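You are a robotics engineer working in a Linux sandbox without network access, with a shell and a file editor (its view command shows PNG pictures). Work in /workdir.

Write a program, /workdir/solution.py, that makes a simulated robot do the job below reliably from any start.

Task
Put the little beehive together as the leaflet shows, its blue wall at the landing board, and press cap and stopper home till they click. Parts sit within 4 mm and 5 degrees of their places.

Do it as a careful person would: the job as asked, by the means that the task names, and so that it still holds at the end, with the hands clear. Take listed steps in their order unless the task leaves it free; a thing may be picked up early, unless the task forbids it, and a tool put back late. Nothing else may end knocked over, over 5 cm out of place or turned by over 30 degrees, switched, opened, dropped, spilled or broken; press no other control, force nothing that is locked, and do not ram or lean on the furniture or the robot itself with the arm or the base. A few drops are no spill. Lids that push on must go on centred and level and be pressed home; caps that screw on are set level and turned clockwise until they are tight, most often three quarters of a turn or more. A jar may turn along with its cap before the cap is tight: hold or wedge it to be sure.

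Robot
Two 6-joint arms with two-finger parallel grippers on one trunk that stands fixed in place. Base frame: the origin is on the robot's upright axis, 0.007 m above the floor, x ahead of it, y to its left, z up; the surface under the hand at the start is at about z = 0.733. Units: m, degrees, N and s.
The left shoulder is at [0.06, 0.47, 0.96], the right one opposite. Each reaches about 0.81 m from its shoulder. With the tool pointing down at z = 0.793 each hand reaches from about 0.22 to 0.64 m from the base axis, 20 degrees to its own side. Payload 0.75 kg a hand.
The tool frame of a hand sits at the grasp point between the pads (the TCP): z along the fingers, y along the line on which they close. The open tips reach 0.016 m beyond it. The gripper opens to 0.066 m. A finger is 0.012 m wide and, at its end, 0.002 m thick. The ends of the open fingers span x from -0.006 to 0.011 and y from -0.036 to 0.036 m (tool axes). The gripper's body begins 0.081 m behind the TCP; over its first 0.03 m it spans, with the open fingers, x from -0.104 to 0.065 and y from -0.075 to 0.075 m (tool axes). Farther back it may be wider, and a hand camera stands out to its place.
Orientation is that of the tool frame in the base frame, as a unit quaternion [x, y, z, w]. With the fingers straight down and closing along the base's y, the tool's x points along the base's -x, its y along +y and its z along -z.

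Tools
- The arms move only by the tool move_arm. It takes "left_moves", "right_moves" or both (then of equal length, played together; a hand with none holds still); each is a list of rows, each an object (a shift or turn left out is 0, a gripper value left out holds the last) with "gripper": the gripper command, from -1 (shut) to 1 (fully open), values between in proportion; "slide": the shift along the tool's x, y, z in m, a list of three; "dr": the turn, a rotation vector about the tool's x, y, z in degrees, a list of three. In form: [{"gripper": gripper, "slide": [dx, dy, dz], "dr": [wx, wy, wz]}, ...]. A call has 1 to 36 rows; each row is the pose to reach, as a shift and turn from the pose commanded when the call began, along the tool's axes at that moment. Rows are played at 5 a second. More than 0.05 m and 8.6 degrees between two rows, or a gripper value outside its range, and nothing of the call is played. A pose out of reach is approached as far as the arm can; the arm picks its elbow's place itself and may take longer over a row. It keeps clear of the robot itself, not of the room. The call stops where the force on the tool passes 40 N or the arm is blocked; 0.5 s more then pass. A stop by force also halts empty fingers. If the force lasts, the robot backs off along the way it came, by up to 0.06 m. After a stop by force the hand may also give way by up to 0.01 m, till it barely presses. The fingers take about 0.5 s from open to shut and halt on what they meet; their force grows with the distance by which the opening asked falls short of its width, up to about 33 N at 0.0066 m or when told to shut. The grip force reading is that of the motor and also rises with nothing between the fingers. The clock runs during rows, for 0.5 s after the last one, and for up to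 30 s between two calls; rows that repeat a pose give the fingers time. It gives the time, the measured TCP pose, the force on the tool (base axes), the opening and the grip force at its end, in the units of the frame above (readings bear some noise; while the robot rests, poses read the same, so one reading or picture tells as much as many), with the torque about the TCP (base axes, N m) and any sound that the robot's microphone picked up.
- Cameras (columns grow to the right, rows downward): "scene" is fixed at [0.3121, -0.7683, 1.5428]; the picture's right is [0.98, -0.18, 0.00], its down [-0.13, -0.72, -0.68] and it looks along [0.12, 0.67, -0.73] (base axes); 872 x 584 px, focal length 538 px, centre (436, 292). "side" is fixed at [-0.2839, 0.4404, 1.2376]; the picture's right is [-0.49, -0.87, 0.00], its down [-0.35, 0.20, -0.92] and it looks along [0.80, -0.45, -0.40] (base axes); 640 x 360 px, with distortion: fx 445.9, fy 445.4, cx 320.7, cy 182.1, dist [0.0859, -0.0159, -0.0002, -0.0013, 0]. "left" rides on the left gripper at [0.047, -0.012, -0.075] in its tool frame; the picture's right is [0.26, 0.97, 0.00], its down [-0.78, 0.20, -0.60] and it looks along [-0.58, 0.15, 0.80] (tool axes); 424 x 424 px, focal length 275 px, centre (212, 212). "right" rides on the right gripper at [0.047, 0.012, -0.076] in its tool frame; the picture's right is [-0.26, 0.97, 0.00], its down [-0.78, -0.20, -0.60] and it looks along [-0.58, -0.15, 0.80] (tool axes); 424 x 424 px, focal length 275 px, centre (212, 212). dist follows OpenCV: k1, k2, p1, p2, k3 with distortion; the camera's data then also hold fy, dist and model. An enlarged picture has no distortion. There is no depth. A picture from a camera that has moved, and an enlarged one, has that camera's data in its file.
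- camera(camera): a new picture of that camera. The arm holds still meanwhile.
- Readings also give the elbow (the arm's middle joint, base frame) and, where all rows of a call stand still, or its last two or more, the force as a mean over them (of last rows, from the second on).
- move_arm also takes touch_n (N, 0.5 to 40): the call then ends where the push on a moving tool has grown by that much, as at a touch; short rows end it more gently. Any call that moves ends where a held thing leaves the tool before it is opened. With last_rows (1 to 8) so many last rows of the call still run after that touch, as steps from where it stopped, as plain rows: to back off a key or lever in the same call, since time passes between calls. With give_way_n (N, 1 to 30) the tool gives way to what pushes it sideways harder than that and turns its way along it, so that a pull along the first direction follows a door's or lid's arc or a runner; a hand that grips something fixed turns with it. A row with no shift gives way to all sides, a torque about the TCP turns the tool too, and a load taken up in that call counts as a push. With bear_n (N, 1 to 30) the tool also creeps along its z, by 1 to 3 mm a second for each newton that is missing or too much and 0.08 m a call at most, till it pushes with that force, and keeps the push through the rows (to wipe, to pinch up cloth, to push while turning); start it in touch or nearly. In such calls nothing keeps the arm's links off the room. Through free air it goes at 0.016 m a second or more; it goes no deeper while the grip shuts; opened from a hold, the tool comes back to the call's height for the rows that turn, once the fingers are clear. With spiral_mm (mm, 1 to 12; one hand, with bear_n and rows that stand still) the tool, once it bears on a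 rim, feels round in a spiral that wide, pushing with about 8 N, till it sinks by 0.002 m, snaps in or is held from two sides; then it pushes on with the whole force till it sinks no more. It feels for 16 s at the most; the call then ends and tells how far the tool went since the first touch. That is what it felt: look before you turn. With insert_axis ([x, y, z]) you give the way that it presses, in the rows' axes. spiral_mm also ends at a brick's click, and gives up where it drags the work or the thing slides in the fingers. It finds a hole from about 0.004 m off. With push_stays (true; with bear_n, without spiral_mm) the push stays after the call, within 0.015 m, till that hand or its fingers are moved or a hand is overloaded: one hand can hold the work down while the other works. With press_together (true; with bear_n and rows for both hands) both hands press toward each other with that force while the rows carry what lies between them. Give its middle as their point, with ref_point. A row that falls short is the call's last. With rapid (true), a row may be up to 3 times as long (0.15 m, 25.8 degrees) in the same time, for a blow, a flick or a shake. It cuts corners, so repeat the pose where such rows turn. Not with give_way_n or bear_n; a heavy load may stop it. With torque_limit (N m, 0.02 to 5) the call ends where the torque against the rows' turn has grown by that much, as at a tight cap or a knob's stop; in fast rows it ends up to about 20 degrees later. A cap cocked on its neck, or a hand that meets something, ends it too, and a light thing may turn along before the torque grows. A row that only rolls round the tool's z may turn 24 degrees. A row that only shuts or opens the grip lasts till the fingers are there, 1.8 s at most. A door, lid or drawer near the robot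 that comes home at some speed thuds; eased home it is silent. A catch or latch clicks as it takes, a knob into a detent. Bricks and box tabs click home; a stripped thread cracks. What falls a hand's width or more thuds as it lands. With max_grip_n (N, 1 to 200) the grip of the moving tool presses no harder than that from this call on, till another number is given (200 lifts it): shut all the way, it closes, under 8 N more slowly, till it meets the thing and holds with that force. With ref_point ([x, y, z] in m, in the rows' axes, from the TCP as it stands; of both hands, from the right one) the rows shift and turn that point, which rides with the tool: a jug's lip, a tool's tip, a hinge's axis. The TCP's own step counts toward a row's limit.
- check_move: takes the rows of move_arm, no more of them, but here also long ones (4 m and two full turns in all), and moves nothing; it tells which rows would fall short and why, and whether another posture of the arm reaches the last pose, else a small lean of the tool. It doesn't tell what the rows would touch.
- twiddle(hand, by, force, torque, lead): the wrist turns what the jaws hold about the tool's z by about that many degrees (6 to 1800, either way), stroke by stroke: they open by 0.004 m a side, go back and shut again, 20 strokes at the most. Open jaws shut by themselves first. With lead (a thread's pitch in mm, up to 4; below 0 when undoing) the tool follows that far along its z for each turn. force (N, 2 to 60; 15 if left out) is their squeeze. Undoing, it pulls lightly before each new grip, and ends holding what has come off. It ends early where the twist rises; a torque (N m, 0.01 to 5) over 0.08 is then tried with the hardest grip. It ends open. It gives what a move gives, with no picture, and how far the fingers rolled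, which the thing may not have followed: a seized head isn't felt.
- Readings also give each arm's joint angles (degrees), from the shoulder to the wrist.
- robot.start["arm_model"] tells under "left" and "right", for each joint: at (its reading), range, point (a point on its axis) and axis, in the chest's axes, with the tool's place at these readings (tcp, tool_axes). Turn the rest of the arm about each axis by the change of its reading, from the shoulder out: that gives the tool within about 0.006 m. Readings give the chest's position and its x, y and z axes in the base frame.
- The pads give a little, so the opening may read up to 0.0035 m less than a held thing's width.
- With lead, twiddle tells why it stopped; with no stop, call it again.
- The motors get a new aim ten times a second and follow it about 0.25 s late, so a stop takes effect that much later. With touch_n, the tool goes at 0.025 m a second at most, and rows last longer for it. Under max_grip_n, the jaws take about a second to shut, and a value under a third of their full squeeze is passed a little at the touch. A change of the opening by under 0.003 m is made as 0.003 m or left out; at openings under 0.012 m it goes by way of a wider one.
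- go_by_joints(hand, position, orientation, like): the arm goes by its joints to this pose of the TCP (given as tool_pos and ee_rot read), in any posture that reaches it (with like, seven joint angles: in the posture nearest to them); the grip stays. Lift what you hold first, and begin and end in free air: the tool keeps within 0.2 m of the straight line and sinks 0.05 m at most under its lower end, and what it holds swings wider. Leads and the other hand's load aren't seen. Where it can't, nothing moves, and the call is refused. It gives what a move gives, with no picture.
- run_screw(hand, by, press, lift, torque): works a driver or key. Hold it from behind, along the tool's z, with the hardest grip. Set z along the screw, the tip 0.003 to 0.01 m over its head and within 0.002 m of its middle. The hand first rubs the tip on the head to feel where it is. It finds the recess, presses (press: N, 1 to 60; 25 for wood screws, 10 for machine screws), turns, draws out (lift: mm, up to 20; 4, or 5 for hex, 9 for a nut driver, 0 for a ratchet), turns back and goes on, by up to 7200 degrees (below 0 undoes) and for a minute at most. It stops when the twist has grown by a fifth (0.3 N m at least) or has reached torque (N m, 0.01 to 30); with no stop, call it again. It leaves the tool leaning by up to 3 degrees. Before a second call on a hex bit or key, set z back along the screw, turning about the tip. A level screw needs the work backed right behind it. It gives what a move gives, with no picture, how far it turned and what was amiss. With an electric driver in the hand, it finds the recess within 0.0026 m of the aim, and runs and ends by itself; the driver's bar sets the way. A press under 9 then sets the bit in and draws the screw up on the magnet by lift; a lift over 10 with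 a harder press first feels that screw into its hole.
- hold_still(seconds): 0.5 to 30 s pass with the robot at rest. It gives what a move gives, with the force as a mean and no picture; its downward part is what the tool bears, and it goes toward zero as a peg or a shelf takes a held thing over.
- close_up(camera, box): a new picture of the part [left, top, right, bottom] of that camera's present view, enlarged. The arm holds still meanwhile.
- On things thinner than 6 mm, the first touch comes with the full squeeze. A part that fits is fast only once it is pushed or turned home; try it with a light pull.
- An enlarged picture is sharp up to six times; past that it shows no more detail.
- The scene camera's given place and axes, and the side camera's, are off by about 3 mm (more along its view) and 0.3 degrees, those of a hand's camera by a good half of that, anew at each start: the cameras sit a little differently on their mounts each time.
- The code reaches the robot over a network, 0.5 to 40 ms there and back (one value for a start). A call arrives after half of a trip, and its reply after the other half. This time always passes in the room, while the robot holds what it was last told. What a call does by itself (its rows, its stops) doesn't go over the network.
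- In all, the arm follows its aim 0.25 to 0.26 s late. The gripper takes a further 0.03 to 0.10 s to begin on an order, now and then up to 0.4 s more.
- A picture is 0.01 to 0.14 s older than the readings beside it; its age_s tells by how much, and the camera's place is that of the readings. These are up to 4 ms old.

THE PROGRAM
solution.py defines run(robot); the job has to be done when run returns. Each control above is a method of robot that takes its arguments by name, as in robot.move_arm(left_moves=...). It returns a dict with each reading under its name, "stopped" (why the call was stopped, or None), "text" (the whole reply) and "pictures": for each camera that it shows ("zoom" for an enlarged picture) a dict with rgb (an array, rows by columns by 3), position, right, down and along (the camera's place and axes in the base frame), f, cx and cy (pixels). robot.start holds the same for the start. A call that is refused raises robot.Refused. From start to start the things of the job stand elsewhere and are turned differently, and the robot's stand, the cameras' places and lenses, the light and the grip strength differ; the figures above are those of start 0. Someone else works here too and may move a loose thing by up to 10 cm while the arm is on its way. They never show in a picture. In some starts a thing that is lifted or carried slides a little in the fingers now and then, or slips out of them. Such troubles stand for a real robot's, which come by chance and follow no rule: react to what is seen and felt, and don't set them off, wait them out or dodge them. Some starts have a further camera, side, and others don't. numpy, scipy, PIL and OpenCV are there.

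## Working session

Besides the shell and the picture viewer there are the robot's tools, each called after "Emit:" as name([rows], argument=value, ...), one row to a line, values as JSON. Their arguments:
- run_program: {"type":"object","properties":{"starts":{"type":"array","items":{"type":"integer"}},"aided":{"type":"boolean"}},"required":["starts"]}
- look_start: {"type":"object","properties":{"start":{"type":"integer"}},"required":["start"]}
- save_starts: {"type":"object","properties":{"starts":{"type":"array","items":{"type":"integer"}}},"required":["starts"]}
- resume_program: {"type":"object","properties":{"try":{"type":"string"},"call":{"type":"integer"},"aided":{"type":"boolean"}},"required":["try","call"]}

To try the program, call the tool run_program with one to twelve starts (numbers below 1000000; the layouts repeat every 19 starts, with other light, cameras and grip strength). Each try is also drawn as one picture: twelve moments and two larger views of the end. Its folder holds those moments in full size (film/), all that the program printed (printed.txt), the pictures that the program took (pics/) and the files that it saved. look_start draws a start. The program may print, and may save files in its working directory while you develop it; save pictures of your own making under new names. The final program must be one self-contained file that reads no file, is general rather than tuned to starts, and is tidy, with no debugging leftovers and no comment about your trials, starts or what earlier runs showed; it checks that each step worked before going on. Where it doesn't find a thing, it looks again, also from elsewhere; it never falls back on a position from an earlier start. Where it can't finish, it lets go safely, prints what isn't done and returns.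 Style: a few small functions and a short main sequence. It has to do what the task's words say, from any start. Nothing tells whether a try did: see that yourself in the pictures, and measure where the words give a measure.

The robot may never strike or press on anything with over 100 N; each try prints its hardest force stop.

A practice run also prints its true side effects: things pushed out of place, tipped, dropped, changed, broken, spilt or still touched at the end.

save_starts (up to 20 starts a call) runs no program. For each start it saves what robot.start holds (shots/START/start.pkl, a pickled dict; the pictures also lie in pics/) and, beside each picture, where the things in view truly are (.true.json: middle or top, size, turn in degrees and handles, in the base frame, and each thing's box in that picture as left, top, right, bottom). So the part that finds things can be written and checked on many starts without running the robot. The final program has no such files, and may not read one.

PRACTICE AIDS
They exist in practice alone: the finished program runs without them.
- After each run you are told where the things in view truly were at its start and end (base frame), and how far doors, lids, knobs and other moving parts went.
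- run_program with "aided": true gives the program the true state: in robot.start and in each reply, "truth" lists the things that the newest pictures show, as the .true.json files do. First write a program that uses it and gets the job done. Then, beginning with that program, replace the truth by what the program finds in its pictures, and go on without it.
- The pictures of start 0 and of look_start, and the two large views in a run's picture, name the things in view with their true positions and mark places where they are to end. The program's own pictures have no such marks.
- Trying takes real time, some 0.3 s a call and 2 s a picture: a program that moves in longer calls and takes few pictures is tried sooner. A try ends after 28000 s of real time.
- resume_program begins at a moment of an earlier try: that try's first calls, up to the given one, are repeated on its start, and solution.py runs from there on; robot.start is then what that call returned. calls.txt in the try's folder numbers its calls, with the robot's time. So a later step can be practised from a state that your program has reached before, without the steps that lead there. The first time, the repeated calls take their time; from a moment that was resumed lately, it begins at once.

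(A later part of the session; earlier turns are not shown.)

```bash
cd /workdir && cat src/l_main.py src/j_handling.py
```

```text
# ---------------------------------------------------------------- the job

def free_hand(bench, arm):
    """After a mishap: finds out whether a hand still has its part, and gets it clear of things."""
    part = arm.held
    if part:
        arm.grip(0)
        if arm.clicked:
            part.base = bench.floor
        if arm.gap > 0.8 and part.base is arm:
            lift_clear(bench, arm, 96)
            return locate(bench, part, swings(arm, arm.hold))
        arm.held = None
        if part.base is arm:
            bench.lose(part)
    if arm.shut or clearance(bench, arm, backward(arm.shoulder, arm.T[None]))[0] < 15 * MM:
        let_go(bench, arm, part)
    if arm.T[2, 3] < bench.table.T[2, 3] + 0.18:
        lift_clear(bench, arm, 96)


def recover(bench):
    for arm in sorted(bench.arms, key=lambda arm: arm.held is not None):
        free_hand(bench, arm)
    take_stock(bench)


def persist(bench, step, *arguments):
    """Does a step, and after each mishap sorts things out and tries it again; tells whether it got done."""
    for attempt in range(10):
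        try:
            if attempt:
                recover(bench)
            step(bench, *arguments)
            return True
        except (Trouble, bench.robot.Refused) as trouble:
            print(trouble)
    return False


def empty_hands(bench, wanted=None):
    """Puts down what the hands hold, but for the wanted part."""
    for arm in bench.arms:
        if arm.held not in (None, wanted) and not set_aside(bench, arm.held, footprint(HIVE, [bench.floor.T]), bench.floor.T):
            raise Trouble(f"there is no room for the {arm.held.name}")


def fill(bench, place):
    """Gets a part of the right kind into a place of the hive."""
    spare = [part for part in bench.named(place.name) if all(part is not other.part for other in LEAFLET)]
    if not spare:
        raise Trouble(f"the {place.name} is not to be seen")
    place.base = bench.floor
    part = max(spare, key=lambda part: (part.base is place.base, part.base in bench.arms, not part.base, part.middle[0]))
    if not place.holds(part) or place.clicks and not any(arm.clicked for arm in bench.arms):
        empty_hands(bench, part)
        bring_hive(bench, part, place)
        bring_part(bench, part)
        set_in(bench, fetch(bench, part, place), place)
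    place.part, part.base, bench.urgency = part, place.base, 1
    for arm in bench.arms:
        arm.clicked = False


def stand_back(bench):
    for arm in bench.arms:
        park(bench, arm)


def run(robot):
    bench = Bench(robot)
    if persist(bench, survey):
        for place in LEAFLET:
            if not persist(bench, fill, place):
                break
    for step in (empty_hands, put_rack_back, stand_back):
        persist(bench, step)
    missing = [place.name for place in LEAFLET if not place.part]
    print("Not fitted: " + ", ".join(missing) if missing else "The hive is put together.")
# ---------------------------------------------------------------- taking and passing on

def opening(bench, part, tool, width):
    """The finger gap that leaves the most room both inside and outside the fingers."""
    gaps = np.minimum(width + np.arange(5, 28, 2), 66)
    balls = placed(tool, hand_balls(gaps))
    outside, own = room(balls, bench.obstacles(part)) / MM, room(balls, [part] if part else []) / MM
    inside = (gaps - width) / 2 - 2 * (np.maximum.accumulate(own) - own)
    return gaps[np.argmax(np.minimum(outside + 1, inside) + gaps / 50)]


def look_among(bench, part, guesses, seats=()):
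    """Looks which of several guessed poses a part has; gives its support."""
    return bench.look(part, around(np.vstack([apply(T, part.shape.corners) for T in guesses]), 0), 3, guesses, seats)[part]


def swings(arm, hold):
    """The poses that a part may have come to by sliding and swinging between the fingers."""
    return [arm.T @ shift(*PINCH) @ turn("y", swing) @ shift(z=min(abs(swing), 3)) @ shift(*-PINCH) @ inv(hold)
            for swing in (0, -15, 15, -32, 32, -50, 50, -70, 70)]


def confirm(bench, part, points=None, scale=1.0):
    """Looks at a part, and complains if it or a thing near it does not show where it should be."""
    before = part.base.hold if part.base in bench.arms else None
    support = bench.look(part, points, scale)
    if before is not None:
        slipped = lambda *most: np.greater(apart(before @ shift(*PINCH), part.base.hold @ shift(*PINCH)), most).any()
        if slipped(4, 6) or support[part][0] < 0.2 and support[part][1] > 30:
            support[part] = look_among(bench, part, [part.T, *swings(part.base, before)])
        if slipped(8, 8):
            raise Trouble(f"the {part.name} has shifted in the fingers")
    near = [body for body in bench.resting(part)
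            if not body.base and np.linalg.norm(body.middle - part.middle) < body.shape.radius + 0.15]
    for body in (part, *near):
        if astray(support[body]) and astray(bench.look(body, scale=4)[body]):
            raise Trouble(f"the {body.name} is not where it was")


def locate(bench, part, guesses):
    look_among(bench, part, guesses)
    confirm(bench, part, scale=2)


def pinch(bench, arm, part, k, lean=0):
    """Brings the open fingers round a part by one of its grasps, looking on the way, and shuts them."""
    grasps = grasps_of(part.name)
    grasp, width = grasps.askew(lean)[k], grasps.spans(lean)[k]
    gap = opening(bench, part, part.T @ grasp, width)
    part.misses.append(grasp)
    travel(bench, arm, part.T @ grasp @ shift(z=-50), gap)
    confirm(bench, part, scale=3)
    arm.glide(part.T @ grasp @ shift(z=-22))
    confirm(bench, part, around(apply(part.T @ grasp, PINCH * MM), 30))
    arm.settle(part.T @ grasp @ shift(z=-20), [PINCH * MM], (gap - width) / 4 + 0.5, 3)
    arm.glide(part.T @ grasp, 8, free=False)
    if arm.settle(part.T @ grasp, [PINCH * MM], 1.5, 4, free=False) > 4:
        raise Trouble(f"the fingers do not get round the {part.name}")
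    arm.grip(0)
    if grasps.width[k] and not max(grasps.width[k] - 4, 0.8) < arm.gap < width + 3:
        arm.grip(gap)
        if len(part.misses) > 2 and part in bench.loose():
            let_go(bench, arm, part)
            bench.lose(part)
        raise Trouble(f"the fingers missed the {part.name}")
    part.misses.pop()
    if racked(part) and lean:
        slant = lean_of(part) + lean
        part.T = leaning(part, np.clip(slant, -8, 8))
        arm.glide(part.T @ grasps.askew(slant - lean_of(part))[k], 4, free=False)


def seize(arm, part, k):
    """Notes that the part is now in the hand, with the pinched place squarely between the fingers."""
    at = grasps_of(part.name).at[k]
    A = inv(arm.T) @ part.T @ at
    swing = Rotation.align_vectors([(0, np.sign(A[1, 1]), 0)], [A[:3, 1]])[0].as_rotvec()
    arm.held, arm.hold, part.base = part, at @ inv(nudged(A, np.r_[0, -A[1, 3], 0, swing])), arm


def let_go(bench, arm, part):
    """Opens the fingers as far as there is room, and draws them back."""
    arm.held = None
    arm.grip(opening(bench, part, arm.T, arm.gap + 1))
    arm.glide(arm.T @ shift(z=-32), 10)


def lift_clear(bench, arm, least=LIFT):
    """Raises the hand by at least so much if it can, and on till its load is free of the things about it."""
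    if arm.held and (under := TRUNK.shape.high - arm.held.corners.min(0))[::2].min() > 0:
        arm.glide(shift(under[0] / MM + 8, 0, 3) @ arm.T, 6, free=False)  # the trunk overhangs the table
    tools = np.array([shift(z=height) for height in range(0, 140, 12)]) @ arm.T
    postures = backward(arm.shoulder, tools)
    tools = tools[:max(np.isfinite(np.cumsum(strain(postures))).sum(), (postures[:3, 2] > 22 * DEG).sum(), 1)]
    tools = tools[min(least // 12, len(tools) - 1):]
    spare = room(placed(tools @ inv(arm.hold), arm.held.shape.balls), bench.obstacles(), 20 * MM) if arm.held else 0
    if least or np.argmax(spare):
        arm.glide(tools[np.argmax(spare)], 6, free=False)


def take(bench, arm, part, k, lean):
    """Picks a part up with one of its grasps; if what it stood in comes along, it is put back."""
    pinch(bench, arm, part, k, lean)
    base, rest, low = part.base, part.T, arm.T
    seize(arm, part, k)
    lift_clear(bench, arm)
    if base and astray(bench.look(base)[base]):
        arm.glide(low, 4, free=False)
        part.base, part.T, part.misses = base, rest, [*part.misses, arm.hold]
        let_go(bench, arm, part)
        raise Trouble(f"the {part.name} sticks in the {base.name}")
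    confirm(bench, part, scale=2)
    lift_clear(bench, arm, 0)


def hand_over(bench, giver, onward):
    """Passes a part to the other hand, which takes it by the grasp that is best for what follows."""
    part, taker = giver.held, bench.other(giver)
    k, meeting = plan_meeting(bench, giver, onward)
    park(bench, taker)
    travel(bench, giver, meeting)
    pinch(bench, taker, part, k)
    seize(taker, part, k)
    let_go(bench, giver, part)
    park(bench, giver)
    return taker


def fetch(bench, part, place):
    """Gets a part into a hand that can set it in its place."""
    grasps = grasps_of(part.name)
    if part.base not in bench.arms:
        confirm(bench, part, scale=3)
        onward = onward_costs(bench, part, place, 3)
        picks = {arm: pick_costs(bench, arm, part) for arm in bench.arms}
        arm = min(bench.arms, key=lambda arm: (picks[arm][0] + onward[arm]).min())
        costs = picks[arm][0] + onward[arm]
        if not np.isfinite(costs.min()):
            bench.urgency *= 2
            raise Trouble(f"the {part.name} is out of reach")
        park(bench, bench.other(arm))
        take(bench, arm, part, costs.argmin(), picks[arm][1][costs.argmin()])
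    for later in (2, 1, 0, 0):
        arm = part.base
        onward = onward_costs(bench, part, place, later)[bench.other(arm)]
        direct = place_costs(bench, arm, part, place, arm.hold[None], np.array([arm.gap]))[0][0]
        if direct + grasps.slippage_cost(arm.hold) <= HAND_OVER_COST + 1 + (grasps.beside(arm.hold, arm.gap) + onward).min():
            break
        hand_over(bench, arm, onward)
    return part.base


# ---------------------------------------------------------------- setting parts in

def put_down(bench, arm, place):
    """Sets the held part on the table."""
    part = arm.held
    seat = place.poses()[place_costs(bench, arm, part, place, arm.hold[None], np.array([arm.gap]))[1][0]]
    travel(bench, arm, shift(z=place.entry + HOVER) @ seat @ arm.hold)
    confirm(bench, part, scale=3)
    arm.glide(shift(z=-2) @ seat @ arm.hold, 4, free=False)
    arm.ease()
    part.base, part.T = None, seat
    let_go(bench, arm, part)
    confirm(bench, part, scale=3)


def bear_down(arm, limit):
    """Pushes straight down, ever harder, till there is a click or the force reaches the limit, and eases off again."""
    rest, ordered, torque = arm.aim, backward(arm.origin, arm.aim), -arm.lever(arm.q)[2]
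    for newtons in range(3, 48, 3):
        if arm.clicked or np.linalg.norm(arm.force) > limit:
            break
        arm.send(line(arm.aim, forward(arm.origin, ordered + newtons * torque / STIFFNESS)[0], 4, 2))
        log('press', newtons, arm.force, arm.T[:3, 3] * 1e3)
    arm.send(line(arm.aim, rest, 10, 4))


def top_of(part, aside=0):
    """The point of a part's surface straight over its middle, or over a point beside that."""
    column = np.r_[part.middle + aside, 0] + np.outer(np.arange(60, -60, -0.25) * MM, (0, 0, 1, 0))
    return column[np.argmax(room(column[:, None], [part]) <= 0), :3]


def touch_top(bench, arm, part, attitude, aside=0):
    """Sets the tips of the shut fingers on top of a part."""
    above = lambda height: shift(z=height) @ pose(top_of(part, aside), attitude) @ shift(*-PINCH)
    travel(bench, arm, above(25))
    arm.grip(0)
    confirm(bench, part, scale=2)
    arm.settle(above(8), [PINCH * MM], 1.5, 4)
    arm.glide(above(0), 3, free=False)


class Insertion:
    """The way of a held part into the seat that suits the hand best."""

    def __init__(self, bench, arm, place):
        self.bench, self.arm, self.place, self.part = bench, arm, place, arm.held
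        self.choice = place_costs(bench, arm, arm.held, place, arm.hold[None], np.array([arm.gap]))[1][0]

    @property
    def seat(self):
        return self.place.poses()[self.choice]

    def tool(self, height):
        return shift(z=height) @ self.seat @ self.place.lean @ self.arm.hold

    def feet(self):
        """How far the part's feet are from where they belong (mm)."""
        return (apply(self.part.T, self.place.feet) - apply(self.seat, self.place.feet)) / MM

    def approach(self):
        travel(self.bench, self.arm, shift(z=self.place.entry + HOVER) @ self.seat @ self.place.stand_off @ self.arm.hold)
        confirm(self.bench, self.part, scale=3)
        if self.place.entry > self.place.mouth:
            self.arm.settle(self.tool(self.place.entry + 6), apply(inv(self.arm.hold), [(0, 0, 0)]), (1.5, 1.5, 5), 3)

    def enter(self):
        """Tries the mouth, aiming against each miss, till the part's feet are in."""
        arm, mouth, aim = self.arm, self.place.mouth, np.zeros(2)
        look = lambda: confirm(self.bench, self.part, around(apply(shift(z=mouth) @ self.seat, self.place.feet), 22))
        for attempt in range(8):
            aside = shift(*aim + self.bench.random.normal(size=2) * 0.2 * max(attempt - 2, 0))
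            arm.glide(aside @ self.tool(mouth + 5), 10)
            look()
            arm.settle(aside @ self.tool(mouth + 3), apply(inv(arm.hold), self.place.feet), (0.7, 0.7, 2))
            arm.glide(aside @ self.tool(mouth - 8), 3, free=False)
            look()
            log('   mouth', offset(self.seat, self.part.T) * SC, self.feet()[:, 2].max() - mouth, aside[:2, 3] * 1e3)
            if arm.clicked or self.feet()[:, 2].max() < mouth - 3.2 and np.abs(self.feet()[:, :2]).max() < 4:
                return
            aim = np.clip(0.6 * (aim - self.feet()[:, :2].mean(0)), -1.5, 1.5)
        raise Trouble(f"the {self.part.name} does not go in")

    def sink(self):
        """Lowers the part to its seat, or to where it may drop the rest of the way; where it sticks, it is eased and aimed anew."""
        arm, drop = self.arm, self.place.drop
        for beyond in (2, 4, 7, 12):
            arm.glide(self.tool(drop - beyond), 8, free=False)
            confirm(self.bench, self.part)
            height = self.feet()[:, 2].max()
            log('   down', offset(self.seat, self.part.T) * SC, self.arm.force, height)
            if arm.clicked or height < 1.2 * drop + 3 + 3 * self.place.clicks or beyond == 12:
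                break
            arm.glide(self.tool(height + 3), 4, free=False)
            arm.settle(self.tool(height + 2), apply(inv(arm.hold), self.place.feet), (0.7, 0.7, 3), 4, free=False)

    def check(self):
        """Looks whether the part that was let go has stayed, from elsewhere too if it hardly shows."""
        bench, part = self.bench, self.part
        if self.arm.thudded:
            bench.lose(part)
            raise Trouble(f"the {part.name} has fallen")
        guesses = [self.seat, *line(self.seat, part.T, 12, 90)]
        if look_among(bench, part, guesses, [self.seat])[1] < 50 or not self.place.holds(part):
            park(bench, self.arm)
            for _ in outlooks_on(bench, [part.middle]):
                look_among(bench, part, guesses, [self.seat])
                confirm(bench, part, scale=0.5)
        confirm(bench, part, scale=0.5)


def set_in(bench, arm, place):
    """Lowers the held part into its place, presses it home if it is one that clicks, and lets it go."""
    part, way = arm.held, Insertion(bench, arm, place)
    way.approach()
    way.enter()
    way.sink()
    if place.clicks:
        bear_down(arm, 27)
    part.base, arm.thudded, attitude = place.base, False, arm.T[:3, :3]
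    let_go(bench, arm, part)
    way.check()
    if place.clicks and not arm.clicked:
        touch_top(bench, arm, part, attitude)
        bear_down(arm, 36)
        arm.glide(shift(z=30) @ arm.T)
    log('   SEATED', part.name, (inv(way.seat) @ part.T)[:3, 3] * 1e3, offset(way.seat, part.T)[3:] / DEG, arm.clicked)
    if not place.holds(part) or place.clicks and not arm.clicked:
        raise Trouble(f"the {part.name} does not sit right")
```

```bash
cd /workdir && cat src/k_dragging.py
```

```text
# ---------------------------------------------------------------- drawing things within reach

FOOTING = {"floor": 115, "wall rack": 90, "roof": 120}  # how far the friction under a thing reaches from its middle (mm)
OUT_OF_REACH, PULL_COST, BARRED, STEPS = 25, 3, 500, 26
SLANTS = (10, 18, 25, 32, 38)  # how far the fingers may lean that drag the rack by a wall
COURSES = np.exp(1j * np.arange(0, 360, 5) * DEG)


def wrists(tools):
    return tools[..., :3, 3] - HAND_LENGTH * tools[..., :3, 2]


@functools.cache
def placing_needs(place):
    """Where over the floor a wrist may be to set a part in, and at what cost."""
    part, grasps = Body(place.name, SHAPES[place.name], np.eye(4)), grasps_of(place.name)
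    hive = [Body("floor", SHAPES["floor"], np.eye(4))]
    hive += [Body(done.name, SHAPES[done.name], done.seats[0]) for done in LEAFLET[:LEAFLET.index(place)]]
    hands, options = hand_balls(grasps.width + 5), []
    for seat in place.seats[:2]:
        cost = grasps.price + slant_cost(part, grasps.T, seat) + nearness_cost(placed(shift(z=place.drop) @ seat @ grasps.T, hands), hive)
        options.append(np.c_[wrists(shift(z=place.entry + HOVER) @ seat @ grasps.T), cost][cost < cost.min() + 5])
    return np.unique(np.vstack(options).round(3), axis=0)


def picking_needs(bench, part, ground, options=None, chosen=True):
    """Where over its ground a wrist may be to pinch a part, and at what cost."""
    grasps, needs = grasps_of(part.name), []
    for degrees, price in options or leans(part):
        k = np.isfinite(grasps.spans(degrees)) & chosen
        tools, hands = part.T @ grasps.askew(degrees)[k], hand_balls(grasps.spans(degrees)[k] + 8)
        cost = nearness_cost(placed(tools, hands), [bench.table, *(b for b in bench.group(ground) if b is not part)])
        cost += 2 * price + grasps.price[k] + twist_cost(part, grasps.T[k], tools) * (not options) + 4 * (1 + tools[:, 2, 2]) ** 2
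        needs.append(np.c_[wrists(inv(ground.T) @ tools), cost][cost < 2 * OUT_OF_REACH])
    return np.unique(np.vstack(needs).round(3), axis=0)


def reach_cost(arms, needs, poses):
    """For each pose of a level ground, how hard it is for the arms to meet all these needs."""
    if len(poses) > 2000:
        return np.concatenate([reach_cost(arms, needs, half) for half in np.array_split(poses, 2)])
    shoulders = np.array([arm.shoulder for arm in arms]) - poses[:, None, :3, 3]
    shoulders, total = np.float32(shoulders @ poses[:, :3, :3]), 0
    for options in map(np.float32, needs):
        at = options[:, :3]
        span = np.sqrt((shoulders ** 2).sum(2)[..., None] + (at ** 2).sum(1) - 2 * shoulders @ at.T)
        span += 2.3 * np.maximum(shoulders[:1, :, 2:] - at[:, 2] + 0.02, 0) ** 2  # the upper arm does not go below the level
        over = np.maximum(span - 0.545, 0)
        total += (options[:, 3] + np.where(span < 0.592, (over / 0.028) ** 2, OUT_OF_REACH + 300 * (over - 0.04))).min((1, 2), initial=1e4)
    return total


class Handle:
    """A place by which an arm can drag a thing, with all its grips and the cost of taking each of them now."""

    def __init__(self, bench, ground, arm, part, options, costs, here):
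        grasps = grasps_of(part.name)
        self.arm, self.part, self.point = arm, part, (inv(ground.T) @ part.T @ grasps.at[here.argmax()])[:3, 3]
        fitting = np.isfinite([grasps.spans(lean) for lean, _ in options]) & here
        self.costs, self.grips = costs[fitting], [(k, options[j][0]) for j, k in zip(*np.nonzero(fitting))]
        self.holds = np.vstack([inv(ground.T) @ part.T @ grasps.askew(lean)[k] for (lean, _), k in zip(options, fitting)])
        self.needs = picking_needs(bench, part, ground, options, here)
        self.ground, self.footing = ground, FOOTING[ground.name] * MM
        self.friction = 0.8 * sum(HEFT.get(body.name, 0) for body in bench.group(ground))
        self.toil = PULL_COST + (self.point - ground.shape.middle)[2] / (60 * MM)
        self.inward = (np.clip(self.point, ground.shape.low, ground.shape.high) - self.point) * [1, 1, 0]  # for a push

    def tipping(self, courses):
        """How hard a wall has to be held down, for the force with which it is drawn along its pocket."""
        x, _, z = self.point
        return racked(self.part) * np.abs(courses.real) * (z - 20 * MM) / (self.part.shape.high[0] - np.sign(courses.real) * x)

    @property
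    def awkward(self):
        """What a step costs on each of the courses, as the thing itself has them."""
        angle = lambda way: np.abs(np.angle(COURSES * (way @ [1, -1j, 0]))) / DEG
        return (np.interp(angle(self.ground.shape.middle - self.point), (0, 90), (0.3, 0))
                + np.interp(angle(self.inward) * self.inward.any(), (15, 32, 33), (0, 0.6, BARRED))
                + np.interp(self.tipping(COURSES), (0.35, 1, 1.01), (0, 1.6, BARRED)))

    def stiff(self):
        """The same handle, with the wrist keeping the thing from turning as it would."""
        handle = copy.copy(self)
        handle.footing, handle.toil = 2.5 * self.footing, self.toil + PULL_COST
        return handle

    def like(self, other):
        return self.footing == other.footing and np.allclose(self.point, other.point)

    def reaches(self, arm, poses, obstacles):
        """Which grips an arm can have at which poses of the thing."""
        postures = backward(arm.shoulder, poses @ self.holds[:, None])
        clear = np.isfinite(strain(postures))
        clear[clear] = room(arm.balls(postures[clear], 30), obstacles) > 8 * MM
        return clear

    def best_grip(self, bench, poses, obstacles):
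        """How many of these poses the best grip reaches, how many all grips of both arms reach, and that grip."""
        own, others = [self.reaches(arm, poses, obstacles) for arm in (self.arm, bench.other(self.arm))]
        reached = np.cumprod(own, 1).sum(1)
        best = np.argmin(self.costs + (reached < len(poses)) * PULL_COST + 10 / (reached + 0.01))
        return reached[best], np.cumprod((own | others).sum(0) > 2).sum(), (self, *self.grips[best])


def drag_handles(bench, ground):
    """The best places by which a thing can be dragged."""
    parts, found = [body for body in bench.group(ground) if body.name.endswith(("floor", "roof", "wall", "rack", "board"))], []
    for part, arm in itertools.product(parts, bench.arms):
        options, places = [(degrees, price / 3) for degrees, price in leans(part)], grasps_of(part.name).at[:, :3, 3]
        if racked(part):
            options = [(int(sign * slant - lean_of(part)), (slant - SLANTS[0]) / 4) for slant in SLANTS for sign in (-1, 1)]
        costs = np.array([pick_costs(bench, arm, part, 0, [option])[0] for option in options])
        for here in (places == np.unique(places, axis=0)[:, None]).all(2):
            found.append((costs[:, here].min(), arm, part, options, costs, here))
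    handles = [Handle(bench, ground, *rest) for cost, *rest in sorted(found, key=first)[:14] if np.isfinite(cost)]
    return handles + [handle.stiff() for handle in handles if racked(handle.part) and handle.point[1] < -80 * MM]


def spots(poses, points):
    """Where over the table these points of a stack of frames are, as complex numbers."""
    return ((poses[..., :2, :3] @ points[..., None])[..., 0] + poses[..., :2, 3]) @ [1, 1j]


def drawn(ground, footings, poses, points, steps):
    """The poses that a thing comes to when a point of it is drawn by a short step."""
    hand = spots(poses, points)
    lever = hand - spots(poses, ground.shape.centre)
    swing = (lever.conj() * steps).imag / (footings ** 2 + np.abs(lever) ** 2)
    origin, M = hand * (1 - np.exp(1j * swing)) + steps, np.zeros_like(poses) + np.eye(4)
    M[..., :3, :3], M[..., 0, 3], M[..., 1, 3] = about("z", swing), origin.real, origin.imag
    return M @ poses


def trail(handle, point, goal):
    """The poses that a thing goes through when a point of it is drawn straight to a spot."""
    poses = [handle.ground.T]
    for left in (3, 2, 1):
        poses.append(drawn(handle.ground, handle.footing, poses[-1], point, (goal - spots(poses[-1], point)) / left))
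    return np.array(poses)


class Hindrances:
    """The things on the table and the mat's edge (None), as a dragged thing meets them, with the price of each."""

    def __init__(self, bench, ground, movable):
        self.rim = outline(ground.shape, ground.T)
        self.bodies = [None, *(body for body in bench.resting(*bench.group(ground)) if not body.base)]
        maps = [distances(footprint(body.shape, [body.T])) if body else bench.mat_room() for body in self.bodies]
        self.maps = np.int8(np.clip(np.stack(maps, -1), -99, 99))
        self.prices = np.array([3 + min(least_pick_cost(bench, body), BARRED) + (body.shape.radius / (38 * MM)) ** 2
                                if body in movable else BARRED for body in self.bodies])
        self.elbow_room = [40 if body in movable and body.shape.radius < 0.1 else 0 for body in self.bodies]
        self.at_first = np.maximum(self.gaps(ground.T), np.where(self.prices < 8, 14, -99))

    def gaps(self, poses):
        return self.maps[cells(placed(np.float32(poses), self.rim))].min(-2)

    def met(self, poses, step):
        """Which of them are in the way to these poses, and which would be too near if the thing stayed there."""
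        gaps = self.gaps(poses)
        return gaps < np.minimum(self.at_first - 4 + step / 2, 12), gaps < np.minimum(self.at_first - 4, self.elbow_room)


def spread_drags(bench, ground, handles, hindrances):
    """Grows the ways to drag a thing step by step. Gives for each pose its handle, its way, its cost and what has to go."""
    choice = np.repeat(np.arange(len(handles)), 12)
    poses, course = np.tile(ground.T, (len(choice), 1, 1)), np.arange(len(choice)) * 30 * DEG
    struck, ways = np.zeros((len(choice), 1), bool), np.zeros((len(choice), STEPS), int)
    points, footings, awkward, toil = map(np.array, zip(*((h.point, h.footing, h.awkward, h.toil) for h in handles)))
    toil, effort, seen = toil[choice], np.zeros(len(choice)), np.zeros(0)
    for step in range(STEPS):
        k = np.repeat(np.arange(len(choice)), 12000 // max(len(choice), 1))
        choice, course, effort, ways = choice[k], course[k] + bench.random.normal(0, 0.35, len(k)), effort[k], ways[k]
        poses = drawn(ground, footings[choice], poses[k], points[choice], 15 * MM * np.exp(1j * course))
        middles, (passing, staying) = spots(poses, ground.shape.middle), hindrances.met(poses, step)
        yaws, struck = np.arctan2(poses[:, 1, 0], poses[:, 0, 0]), struck[k] | passing
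        toil = toil[k] + 0.1 + 0.04 * step + awkward[choice, np.int32(np.rint((course - yaws) / (5 * DEG))) % len(COURSES)]
        prices = struck @ hindrances.prices
        marks = np.c_[middles.real, middles.imag, yaws, course, choice, prices] / [0.01, 0.01, 0.08, 1.5, 1, 5]
        marks = np.rint(marks) @ 200.0 ** np.arange(6)
        k = np.argsort(toil + 0.3 * effort)
        k = k[np.unique(marks[k], return_index=True)[1]]
        k = bench.random.permutation(k[(prices[k] + toil[k] < BARRED) & ~np.isin(marks[k], seen)])[:4000]
        for j, handle in enumerate(handles):
            mine = k[choice[k] == j]
            effort[mine] = np.maximum(effort[mine], reach_cost(bench.arms, [handle.needs], poses[mine]))
        k = k[effort[k] < OUT_OF_REACH]
        choice, course, effort, ways, poses, struck, toil = (values[k] for values in (choice, course, effort, ways, poses, struck, toil))
        ways[:, step:], seen = len(seen) + np.arange(len(k))[:, None], np.r_[seen, marks[k]]
        yield poses, choice, ways, toil + 0.3 * effort + (struck | staying[k]) @ hindrances.prices, struck | staying[k]


def later_pick_cost(bench, part, site):
    """How hard a part will be to pick up once the hive stands at this site."""
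    later = copy.copy(bench)
    later.bodies = [Body("hive", HIVE, site), *(body for body in bench.bodies if body.name not in ("floor", part.name))]
    return least_pick_cost(later, part)


class Goal:
    """What a thing is dragged for: a quick estimate of what its poses cost, and a check of the pose that it has."""

    def __init__(self, ground, estimate, enough, check=lambda: 0):
        self.ground, self.estimate, self.enough, self.check = ground, estimate, enough, check

    def cost(self, bench, T):
        group, now = bench.group(self.ground), self.ground.T
        move(group, T)
        checked = self.check()
        move(group, now)
        return max(checked, self.estimate(T[None])[0])


def plan_drag(bench, goal, movable):
    """The best way to drag a thing; None if there is no need or no gain.

    Gives the first grip, the poses of the whole way, how many of them that grip reaches, and the loose things in the way.
    """
    ground, now = goal.ground, goal.cost(bench, goal.ground.T)
    if now * bench.urgency < goal.enough or not (handles := drag_handles(bench, ground)):
        return None
    hindrances = Hindrances(bench, ground, movable)
    poses, choice, ways, cost, struck = map(np.concatenate, zip(*spread_drags(bench, ground, handles, hindrances)))
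    cost, after = cost / bench.urgency, goal.estimate(poses)
    near = lambda k: np.linalg.norm((poses - poses[k])[:, :2, ::3] * [0.15, 1], axis=(1, 2)) < 22 * MM
    for _ in range(120):
        if (cost + after).min(initial=now) >= 0.9 * now:
            break
        end = np.argmin(cost + after)
        way, loose = np.unique(ways[end]), list(itertools.compress(hindrances.bodies, struck[end]))
        obstacles, alike = [TRUNK, *bench.resting(*bench.group(ground), *loose)], filter(handles[choice[end]].like, handles)
        reached, covered, grip = max((handle.best_grip(bench, poses[way], obstacles) for handle in alike), key=first)
        if (stuck := max(covered, reached) if reached > 1 else reached) < len(way):
            cost[(near(way[stuck])[ways] if stuck > 2 else ways == way[stuck]).any(1) & (choice == choice[end])] = np.inf
        elif (truly := goal.cost(bench, poses[end])) > after[end] + 2:
            after = np.maximum(after, truly * near(end))
        else:
            log('   drag plan', ground.name, 'merit %.1f from %.1f' % (truly, now), offset(ground.T, poses[end])[[0, 1, 5]] * SC[[0, 1, 5]], reached, 'of', len(way), 'try', _, len(poses), [b.name for b in loose])
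            return grip, poses[way], reached, loose
    return None


def pull(handle, way, holds, lead):
    """Takes a thing through some poses by the first of the holds that reaches; gives its likely pose and the joints' next lead."""
    arm, point = handle.arm, apply(holds[0], PINCH * MM)
    start, (begin, end) = spots(arm.T, PINCH * MM), spots(way[[0, -1]], point)
    tools = pose(np.array([(start - begin).real, (start - begin).imag, 0])) @ way[1:] @ holds[:, None]
    tools = tools[np.argmin(np.maximum(np.linalg.norm(wrists(tools) - arm.shoulder, axis=2).max(1), 0.59))]
    slid = np.diff(spots(way[[0, -1]], handle.ground.shape.centre))[0]
< truncated 33 characters > / np.sqrt(abs(slid * (end - begin)))
    press = 0.5 * handle.tipping(push / (way[0, :2, 0] @ [1, 1j]))
    short = arm.haul(tools, np.array([push.real, push.imag, -press]), lead)
    return trail(handle, point, begin + spots(arm.T, PINCH * MM) - start)[-1], np.clip(0.8 * lead + 0.7 * short, -2 * DEG, 2 * DEG)


def ease_back(bench, arm, wall, k, tool):
    """Takes the hand back with a wall that may have tipped up in its pocket; if the wall has come out, the hand keeps it."""
    arm.glide(tool, 4, free=False)
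    seats = [leaning(wall, degrees) for degrees in (-8, 0, 8)]
    look_among(bench, wall, swings(arm, grasps_of(wall.name).T[k]), seats)
    if np.greater(apart(wall.T, seats[1]), (10, 24)).any():
        seize(arm, wall, k)
        raise Trouble(f"the {wall.name} has come out of the rack")


def drag(bench, grip, poses):
    """Pinches a thing and draws it over the mat by stages, looking after each; the wrist turns along with it."""
    (handle, k, lean), lead = grip, 0
    arm, part, ground = handle.arm, handle.part, handle.ground
    park(bench, bench.other(arm))
    slant = lean_of(part) + lean if racked(part) else lean
    pinch(bench, arm, part, k, lean)
    slants = np.linspace(np.copysign(SLANTS[0], slant), slant, 6) - lean_of(part) if racked(part) else np.linspace(0, slant, 6)
    holds = inv(ground.T) @ part.T @ np.array([grasps_of(part.name).askew(degrees)[k] for degrees in slants])
    holds = pose(0.7 * handle.inward) @ holds
    point = apply(holds[0], PINCH * MM)
    slips = [pose(point) @ turn("z", yaw) @ pose(-point) for yaw in (0, -5, 5)] + [shift(y=y) for y in (-15, 15, 30) if racked(part)]
    for done, goal in enumerate(poses[:0:-3][::-1] if len(poses) > 1 else poses):
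        way = trail(handle, point, spots(goal, point))
        spare = room(placed(way, ground.shape.balls), bench.resting(*bench.group(ground)), 7 * MM)
        if done and (spare.min() < spare[0] - 3 * MM or apart(way[-1], goal)[1] > 15):
            break
        T, lead = pull(handle, way, holds, lead)
        locate(bench, ground, [*(T @ slip for slip in slips), *way[:2]])
        log('   stage', offset(way[0], way[-1])[[0, 1, 5]] * SC[[0, 1, 5]], 'went', offset(way[0], ground.T)[[0, 1, 5]] * SC[[0, 1, 5]], 'footing', handle.footing, 'crept', (apply(inv(ground.T) @ arm.T, PINCH * MM) - point) * 1e3)
        crept = (apply(inv(ground.T) @ arm.T, PINCH * MM) - point) * [1, not racked(part), 1]
        if np.linalg.norm(crept) > 9 * MM + np.linalg.norm(handle.inward):
            if racked(part):
                ease_back(bench, arm, part, k, pose(-ground.T[:3, :3] @ crept) @ arm.T)
            break
    let_go(bench, arm, part)
    locate(bench, ground, [ground.T @ slip for slip in slips])
    log('   DRAGGED', offset(poses[-1], ground.T) * SC)


# ---------------------------------------------------------------- making room

def free_seats(bench, arm, part, attitude, swept):
    """Poses on the bare mat, clear of the swept area and apart from each other, that suit a part, with their costs."""
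    taken = np.any([footprint(body.shape, [body.T]) for body in bench.resting(part)], 0)
    spare = np.minimum(np.minimum(distances(swept) - 10, distances(taken)), bench.mat_room() - 15 + part.shape.radius / (6 * MM))
    turned = [bench.table.T @ turn("z", heading(part.T @ inv(attitude)) + yaw) @ attitude for yaw in range(-90, 91, 15)]
    seats = (np.array([pose(spot) for spot in GROUND[::4, ::4][spare[::4, ::4] > 20]])[:, None] @ turned).reshape(-1, 4, 4)
    gap = spare[cells(placed(np.float32(seats), outline(part.shape, attitude)))].min(1)
    few = bench.random.permutation(np.nonzero(gap > 12)[0])[:3000]
    seats, gap, model = seats[few], gap[few], Body(part.name, part.shape, turned[0])
    cost = reach_cost([arm], [picking_needs(bench, model, bench.table)], seats @ inv(model.T) @ bench.table.T)
    cost += (np.maximum(50 - gap, 0) / 25) ** 2 + np.linalg.norm((seats - part.T) * [0.3, 0.3, 0.3, 4], axis=(1, 2))
    for _ in range(30):
        if cost.min(initial=np.inf) < 15:
            k = cost.argmin()
            yield cost[k], seats[k]
            cost[np.linalg.norm((seats - seats[k]) * ([part.shape.radius / 2] * 3 + [1]), axis=(1, 2)) < 40 * MM] = np.inf


def possible_holds(bench, arm, part):
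    """The holds that an arm can get on a part, from the table or by hand-overs, with their widths and costs."""
    grasps, holder = grasps_of(part.name), part.base
    if holder not in bench.arms:
        return grasps.T, grasps.width, pick_costs(bench, arm, part)[0]
    costs = HAND_OVER_COST * (1 + len(part.misses)) + grasps.beside(holder.hold, holder.gap)
    if arm is not holder:
        return grasps.T, grasps.width, costs
    costs = HAND_OVER_COST + (costs[:, None] + grasps.pairs).min(0)
    return np.vstack([[arm.hold], grasps.T]), np.r_[arm.gap, grasps.width], np.r_[0, costs]


def resting_attitudes(bench, part):
    """How a part may be put on the table, each with its cost; at the worst, as it hangs in the hand."""
    attitudes = [(max(lying(part.shape), key=lambda T: T[2, :3] @ part.T[2, :3]), 0), (attitudes_of(part.name, fallen=False)[0], 0)]
    if part.base in bench.arms:
        hanging = Body(part.name, part.shape, turn("y", 180) @ inv(part.base.hold))
        attitudes.append((pose(-np.r_[hanging.middle[:2], hanging.corners[:, 2].min()]) @ hanging.T, 20))
    return attitudes


def waiting_place(bench, part, swept, site):
    """The spot on the table from which a part can best be fetched later, with the cost of putting it there."""
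    best, held = (np.inf, None), part.base in bench.arms
    builder = min(bench.arms, key=lambda arm: np.linalg.norm(arm.shoulder - site[:3, 3]))
    for arm in sorted(bench.arms, key=lambda arm: (arm is not part.base, arm is not builder)):
        holds, widths, picks = possible_holds(bench, arm, part)
        picks += HAND_OVER_COST * (arm is not builder)
        few = picks < picks.min() + (20 if held else 6)
        for attitude, price in resting_attitudes(bench, part):
            for cost, seat in free_seats(bench, arm, part, attitude, swept):
                if cost + price + picks.min() < best[0]:
                    place = Place(part.name, [seat], entry=10)
                    cost += price + (picks[few] + place_costs(bench, arm, part, place, holds[few], widths[few])[0]).min()
                    if cost < best[0]:
                        later = later_pick_cost(bench, Body(part.name, part.shape, seat), site)
                        best = min(best, (cost + (min(later, BARRED) if held else later), place), key=first)
    return best


def set_aside(bench, part, swept, site):
    """Gets a loose thing out of the swept area and out of the hive's shadow; tells whether it was moved."""
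    cost, place = waiting_place(bench, part, swept, site)
    if part.name == "roof" and not part.base and cost > 8:
        goal, away = picking_goal(bench, part, site), distances(swept)
        overlap = lambda poses: np.maximum(20 - away[cells(placed(np.float32(poses), outline(part.shape, part.T)))].min(1), 0)
        if bring(bench, Goal(part, lambda poses: goal.estimate(poses) + 2 * overlap(poses), 10, goal.check), swept):
            return True
    if place:
        put_down(bench, fetch(bench, part, place), place)
    return place is not None


def fetch_hemmed_in(bench, swept, site):
    """Moves the loose parts that would be much harder to get at once the hive stands at this site."""
    for part in bench.loose():
        if later_pick_cost(bench, part, site) > least_pick_cost(bench, part) + 5:
            set_aside(bench, part, swept, site)


def bring(bench, goal, reserved=False):
    """Drags a thing, in as many pulls as are of use, to where its pose has the least cost; tells whether it was moved."""
    ground, movable, moved = goal.ground, bench.loose(), False
    for _ in range(8):
        if not (plan := plan_drag(bench, goal, movable)):
            break
        grip, poses, reached, loose = plan
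        swept, site = footprint(ground.shape, poses) | reserved, poses[-1] if ground is bench.floor else bench.floor.T
        for part in sorted(loose, key=lambda body: (body.shape.radius < 0.1, body.name == "roof", least_pick_cost(bench, body))):
            if not set_aside(bench, part, swept, site):
                movable.remove(part)
                break
        else:
            if ground is bench.floor:
                fetch_hemmed_in(bench, swept, site)
            drag(bench, grip, poses[:reached])
            moved = True
    return moved


def picking_goal(bench, ground, site):
    """To get at the roof, or at all the walls in their rack, with the hive at this site."""
    parts = bench.group(ground)[1:] or [ground]
    needs = [picking_needs(bench, part, ground) for part in parts]
    ground.home = ground.T if ground.home is None else ground.home
    bother = lambda poses: racked(parts[0]) * np.interp(straying(ground, poses), (0, 0.3, 20), (0, 4, 10))
    return Goal(ground, lambda poses: reach_cost(bench.arms, needs, poses) + bother(poses), 10,
                lambda: sum(min(later_pick_cost(bench, part, site), OUT_OF_REACH) for part in parts))


def rack_way(bench):
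    """A map of where the wall rack would be drawn if the hive were out of the way."""
    without = copy.copy(bench)
    without.bodies = bench.resting(bench.floor)
    plans = [plan_drag(without, picking_goal(without, rack, np.eye(4)), without.loose()) for rack in bench.named("wall rack")]
    return footprint(SHAPES["wall rack"], [T for plan in plans if plan for T in plan[1]])


def shadow_cost(bench, part):
    """Gives a quick estimate, for poses of the hive, of how much they add to the cost of picking up a part."""
    without, grasps, options = copy.copy(bench), grasps_of(part.name), [(2 * OUT_OF_REACH, distances(bench.mat & False))]
    without.bodies = bench.resting(*bench.group(bench.floor))
    for arm in bench.arms:
        costs, leans = pick_costs(without, arm, part)
        for k in np.argsort(costs)[:min(np.isfinite(costs).sum(), 30):2]:
            tools = part.T @ grasps.askew(leans[k])[k] @ [np.eye(4), shift(z=-50)]
            balls = arm.balls(backward(arm.shoulder, tools), grasps.width[k] + 8).reshape(-1, 4)
            balls, covered = balls[balls[:, 2] - balls[:, 3] < bench.table.T[2, 3] + HIVE.high[2]], np.zeros_like(bench.mat, np.uint8)
            for row, column, radius in zip(*cells(balls), balls[:, 3]):
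                cv2.circle(covered, (int(column), int(row)), int(radius / CELL), 1, -1)
            options.append((costs[k], distances(covered > 0)))
    ends = lambda poses: cells(placed(poses, np.array([(-40, 0, 0, 0), (40, 0, 0, 0)]) * MM))
    least = min(map(first, options))
    return lambda poses: np.min([cost + np.maximum(122 - away[ends(poses)].min(1), 0) for cost, away in options], 0) - least


def bring_hive(bench, part, place):
    """Sees to it that the arms get to the hive's empty places, this one above all, and to the parts round it."""
    floor, needs = bench.floor, [placing_needs(empty) for empty in LEAFLET if not empty.part]
    begun = len(bench.group(floor)) > 1
    shadows = [shadow_cost(bench, body) for body in bench.loose() if (body is part or not begun) and least_pick_cost(bench, body) > 10]
    reach = lambda poses: 1.5 * reach_cost(bench.arms, needs, poses) + sum(shadow(poses) for shadow in shadows)
    check = lambda: 2 * min(OUT_OF_REACH, *map(np.min, onward_costs(bench, part, place, 0).values()))
    if begun:
        bring(bench, Goal(floor, reach, 1.8 * OUT_OF_REACH, check))
    else:
        away = distances(rack_way(bench))
        bring(bench, Goal(floor, lambda poses: reach(poses) + np.maximum(160 - away[cells(poses[:, :3, 3])], 0) / 2, 26, check))
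        fetch_hemmed_in(bench, footprint(floor.shape, [floor.T]), floor.T)


def clearing_step(bench, part):
    """The shift over the mat after which a part can best be picked up; None if that gains too little."""
    others, mat, ends = bench.resting(part), bench.mat_room(), [(least_pick_cost(bench, part) - PULL_COST / bench.urgency, None)]
    for length, angle in itertools.product((25, 45, 70, 110), range(0, 360, 30)):
        way = np.array(line(part.T, shift(*turn("z", angle)[:3, 0] * length) @ part.T, 5, 5))
        spare = room(placed(np.array([part.T, *way]), part.shape.balls), others, 5 * MM)
        if spare.min() > spare[0] - MM and mat[cells(apply(way[-1], part.shape.middle))] > 15:
            moved = Body(part.name, part.shape, way[-1])
            ends.append((later_pick_cost(bench, moved, bench.floor.T) + length / 100, way[-1] @ inv(part.T)))
    return min(ends, key=first)[1]


def draw_clear(bench, part):
    """Presses on a flat part that the fingers cannot get round, and draws it toward where they can; tells whether it did."""
    if (step := clearing_step(bench, part)) is None:
        return False
    course, weight = unit(step[:3, 3]), HEFT.get(part.name, 0)
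    rim = 1 / np.abs(course @ part.T[:3, :3] / (part.shape.high - part.shape.middle)).max()
    for aside in np.outer((max(part.shape.radius - 0.1, 0), 0.5 * rim, 0.85 * rim), course):
        tools = np.array([pose(top_of(part, aside), T[:3, :3]) @ shift(*-PINCH) for T in meeting_poses()[:300]])
        costs = np.array([tightness(bench, arm, part, np.array([tools, step @ tools, shift(z=30) @ tools]), np.zeros(len(tools)))
                          for arm in bench.arms]) + 5 * (1 + tools[:, 2, 2])
        if np.isfinite(costs.min()):
            arm = bench.arms[costs.min(1).argmin()]
            park(bench, bench.other(arm))
            touch_top(bench, arm, part, tools[costs.min(0).argmin(), :3, :3], aside)
            arm.haul([step @ arm.T], (7 + 3.5 * weight) * (0.3 * course - [0, 0, 1]))
            arm.glide(shift(z=30) @ arm.T)
            locate(bench, part, [*line(part.T, step @ part.T, 12, 5)[::-1], part.T])
            return True
    return False


def bring_part(bench, part):
    """Gets a part to where it can be picked up."""
    ground = part.base or part
    for _ in range(5):
        if ground not in bench.arms and ground.name in ("wall rack", "roof"):
            bring(bench, picking_goal(bench, ground, bench.floor.T))
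        if part.base or least_pick_cost(bench, part) * bench.urgency < 8 or not draw_clear(bench, part):
            break


def straying(body, poses):
    """By how much these poses of a thing that is no part of the hive lie too far from where it stood."""
    away = np.linalg.norm((poses - body.home) @ np.r_[body.shape.middle, 1], axis=1) / (30 * MM)
    turned = np.linalg.norm((poses - body.home)[:, :2, 0], axis=1) / (18 * DEG)
    return np.linalg.norm(np.maximum([away, turned], 1) - 1, axis=0)


def put_rack_back(bench):
    """Slides the emptied wall rack back to where it stood."""
    for rack in bench.named("wall rack"):
        if rack.home is not None:
            bring(bench, Goal(rack, lambda poses: np.interp(straying(rack, poses), (0, 0.3, 20), (0, 25, 300)), 24))
```

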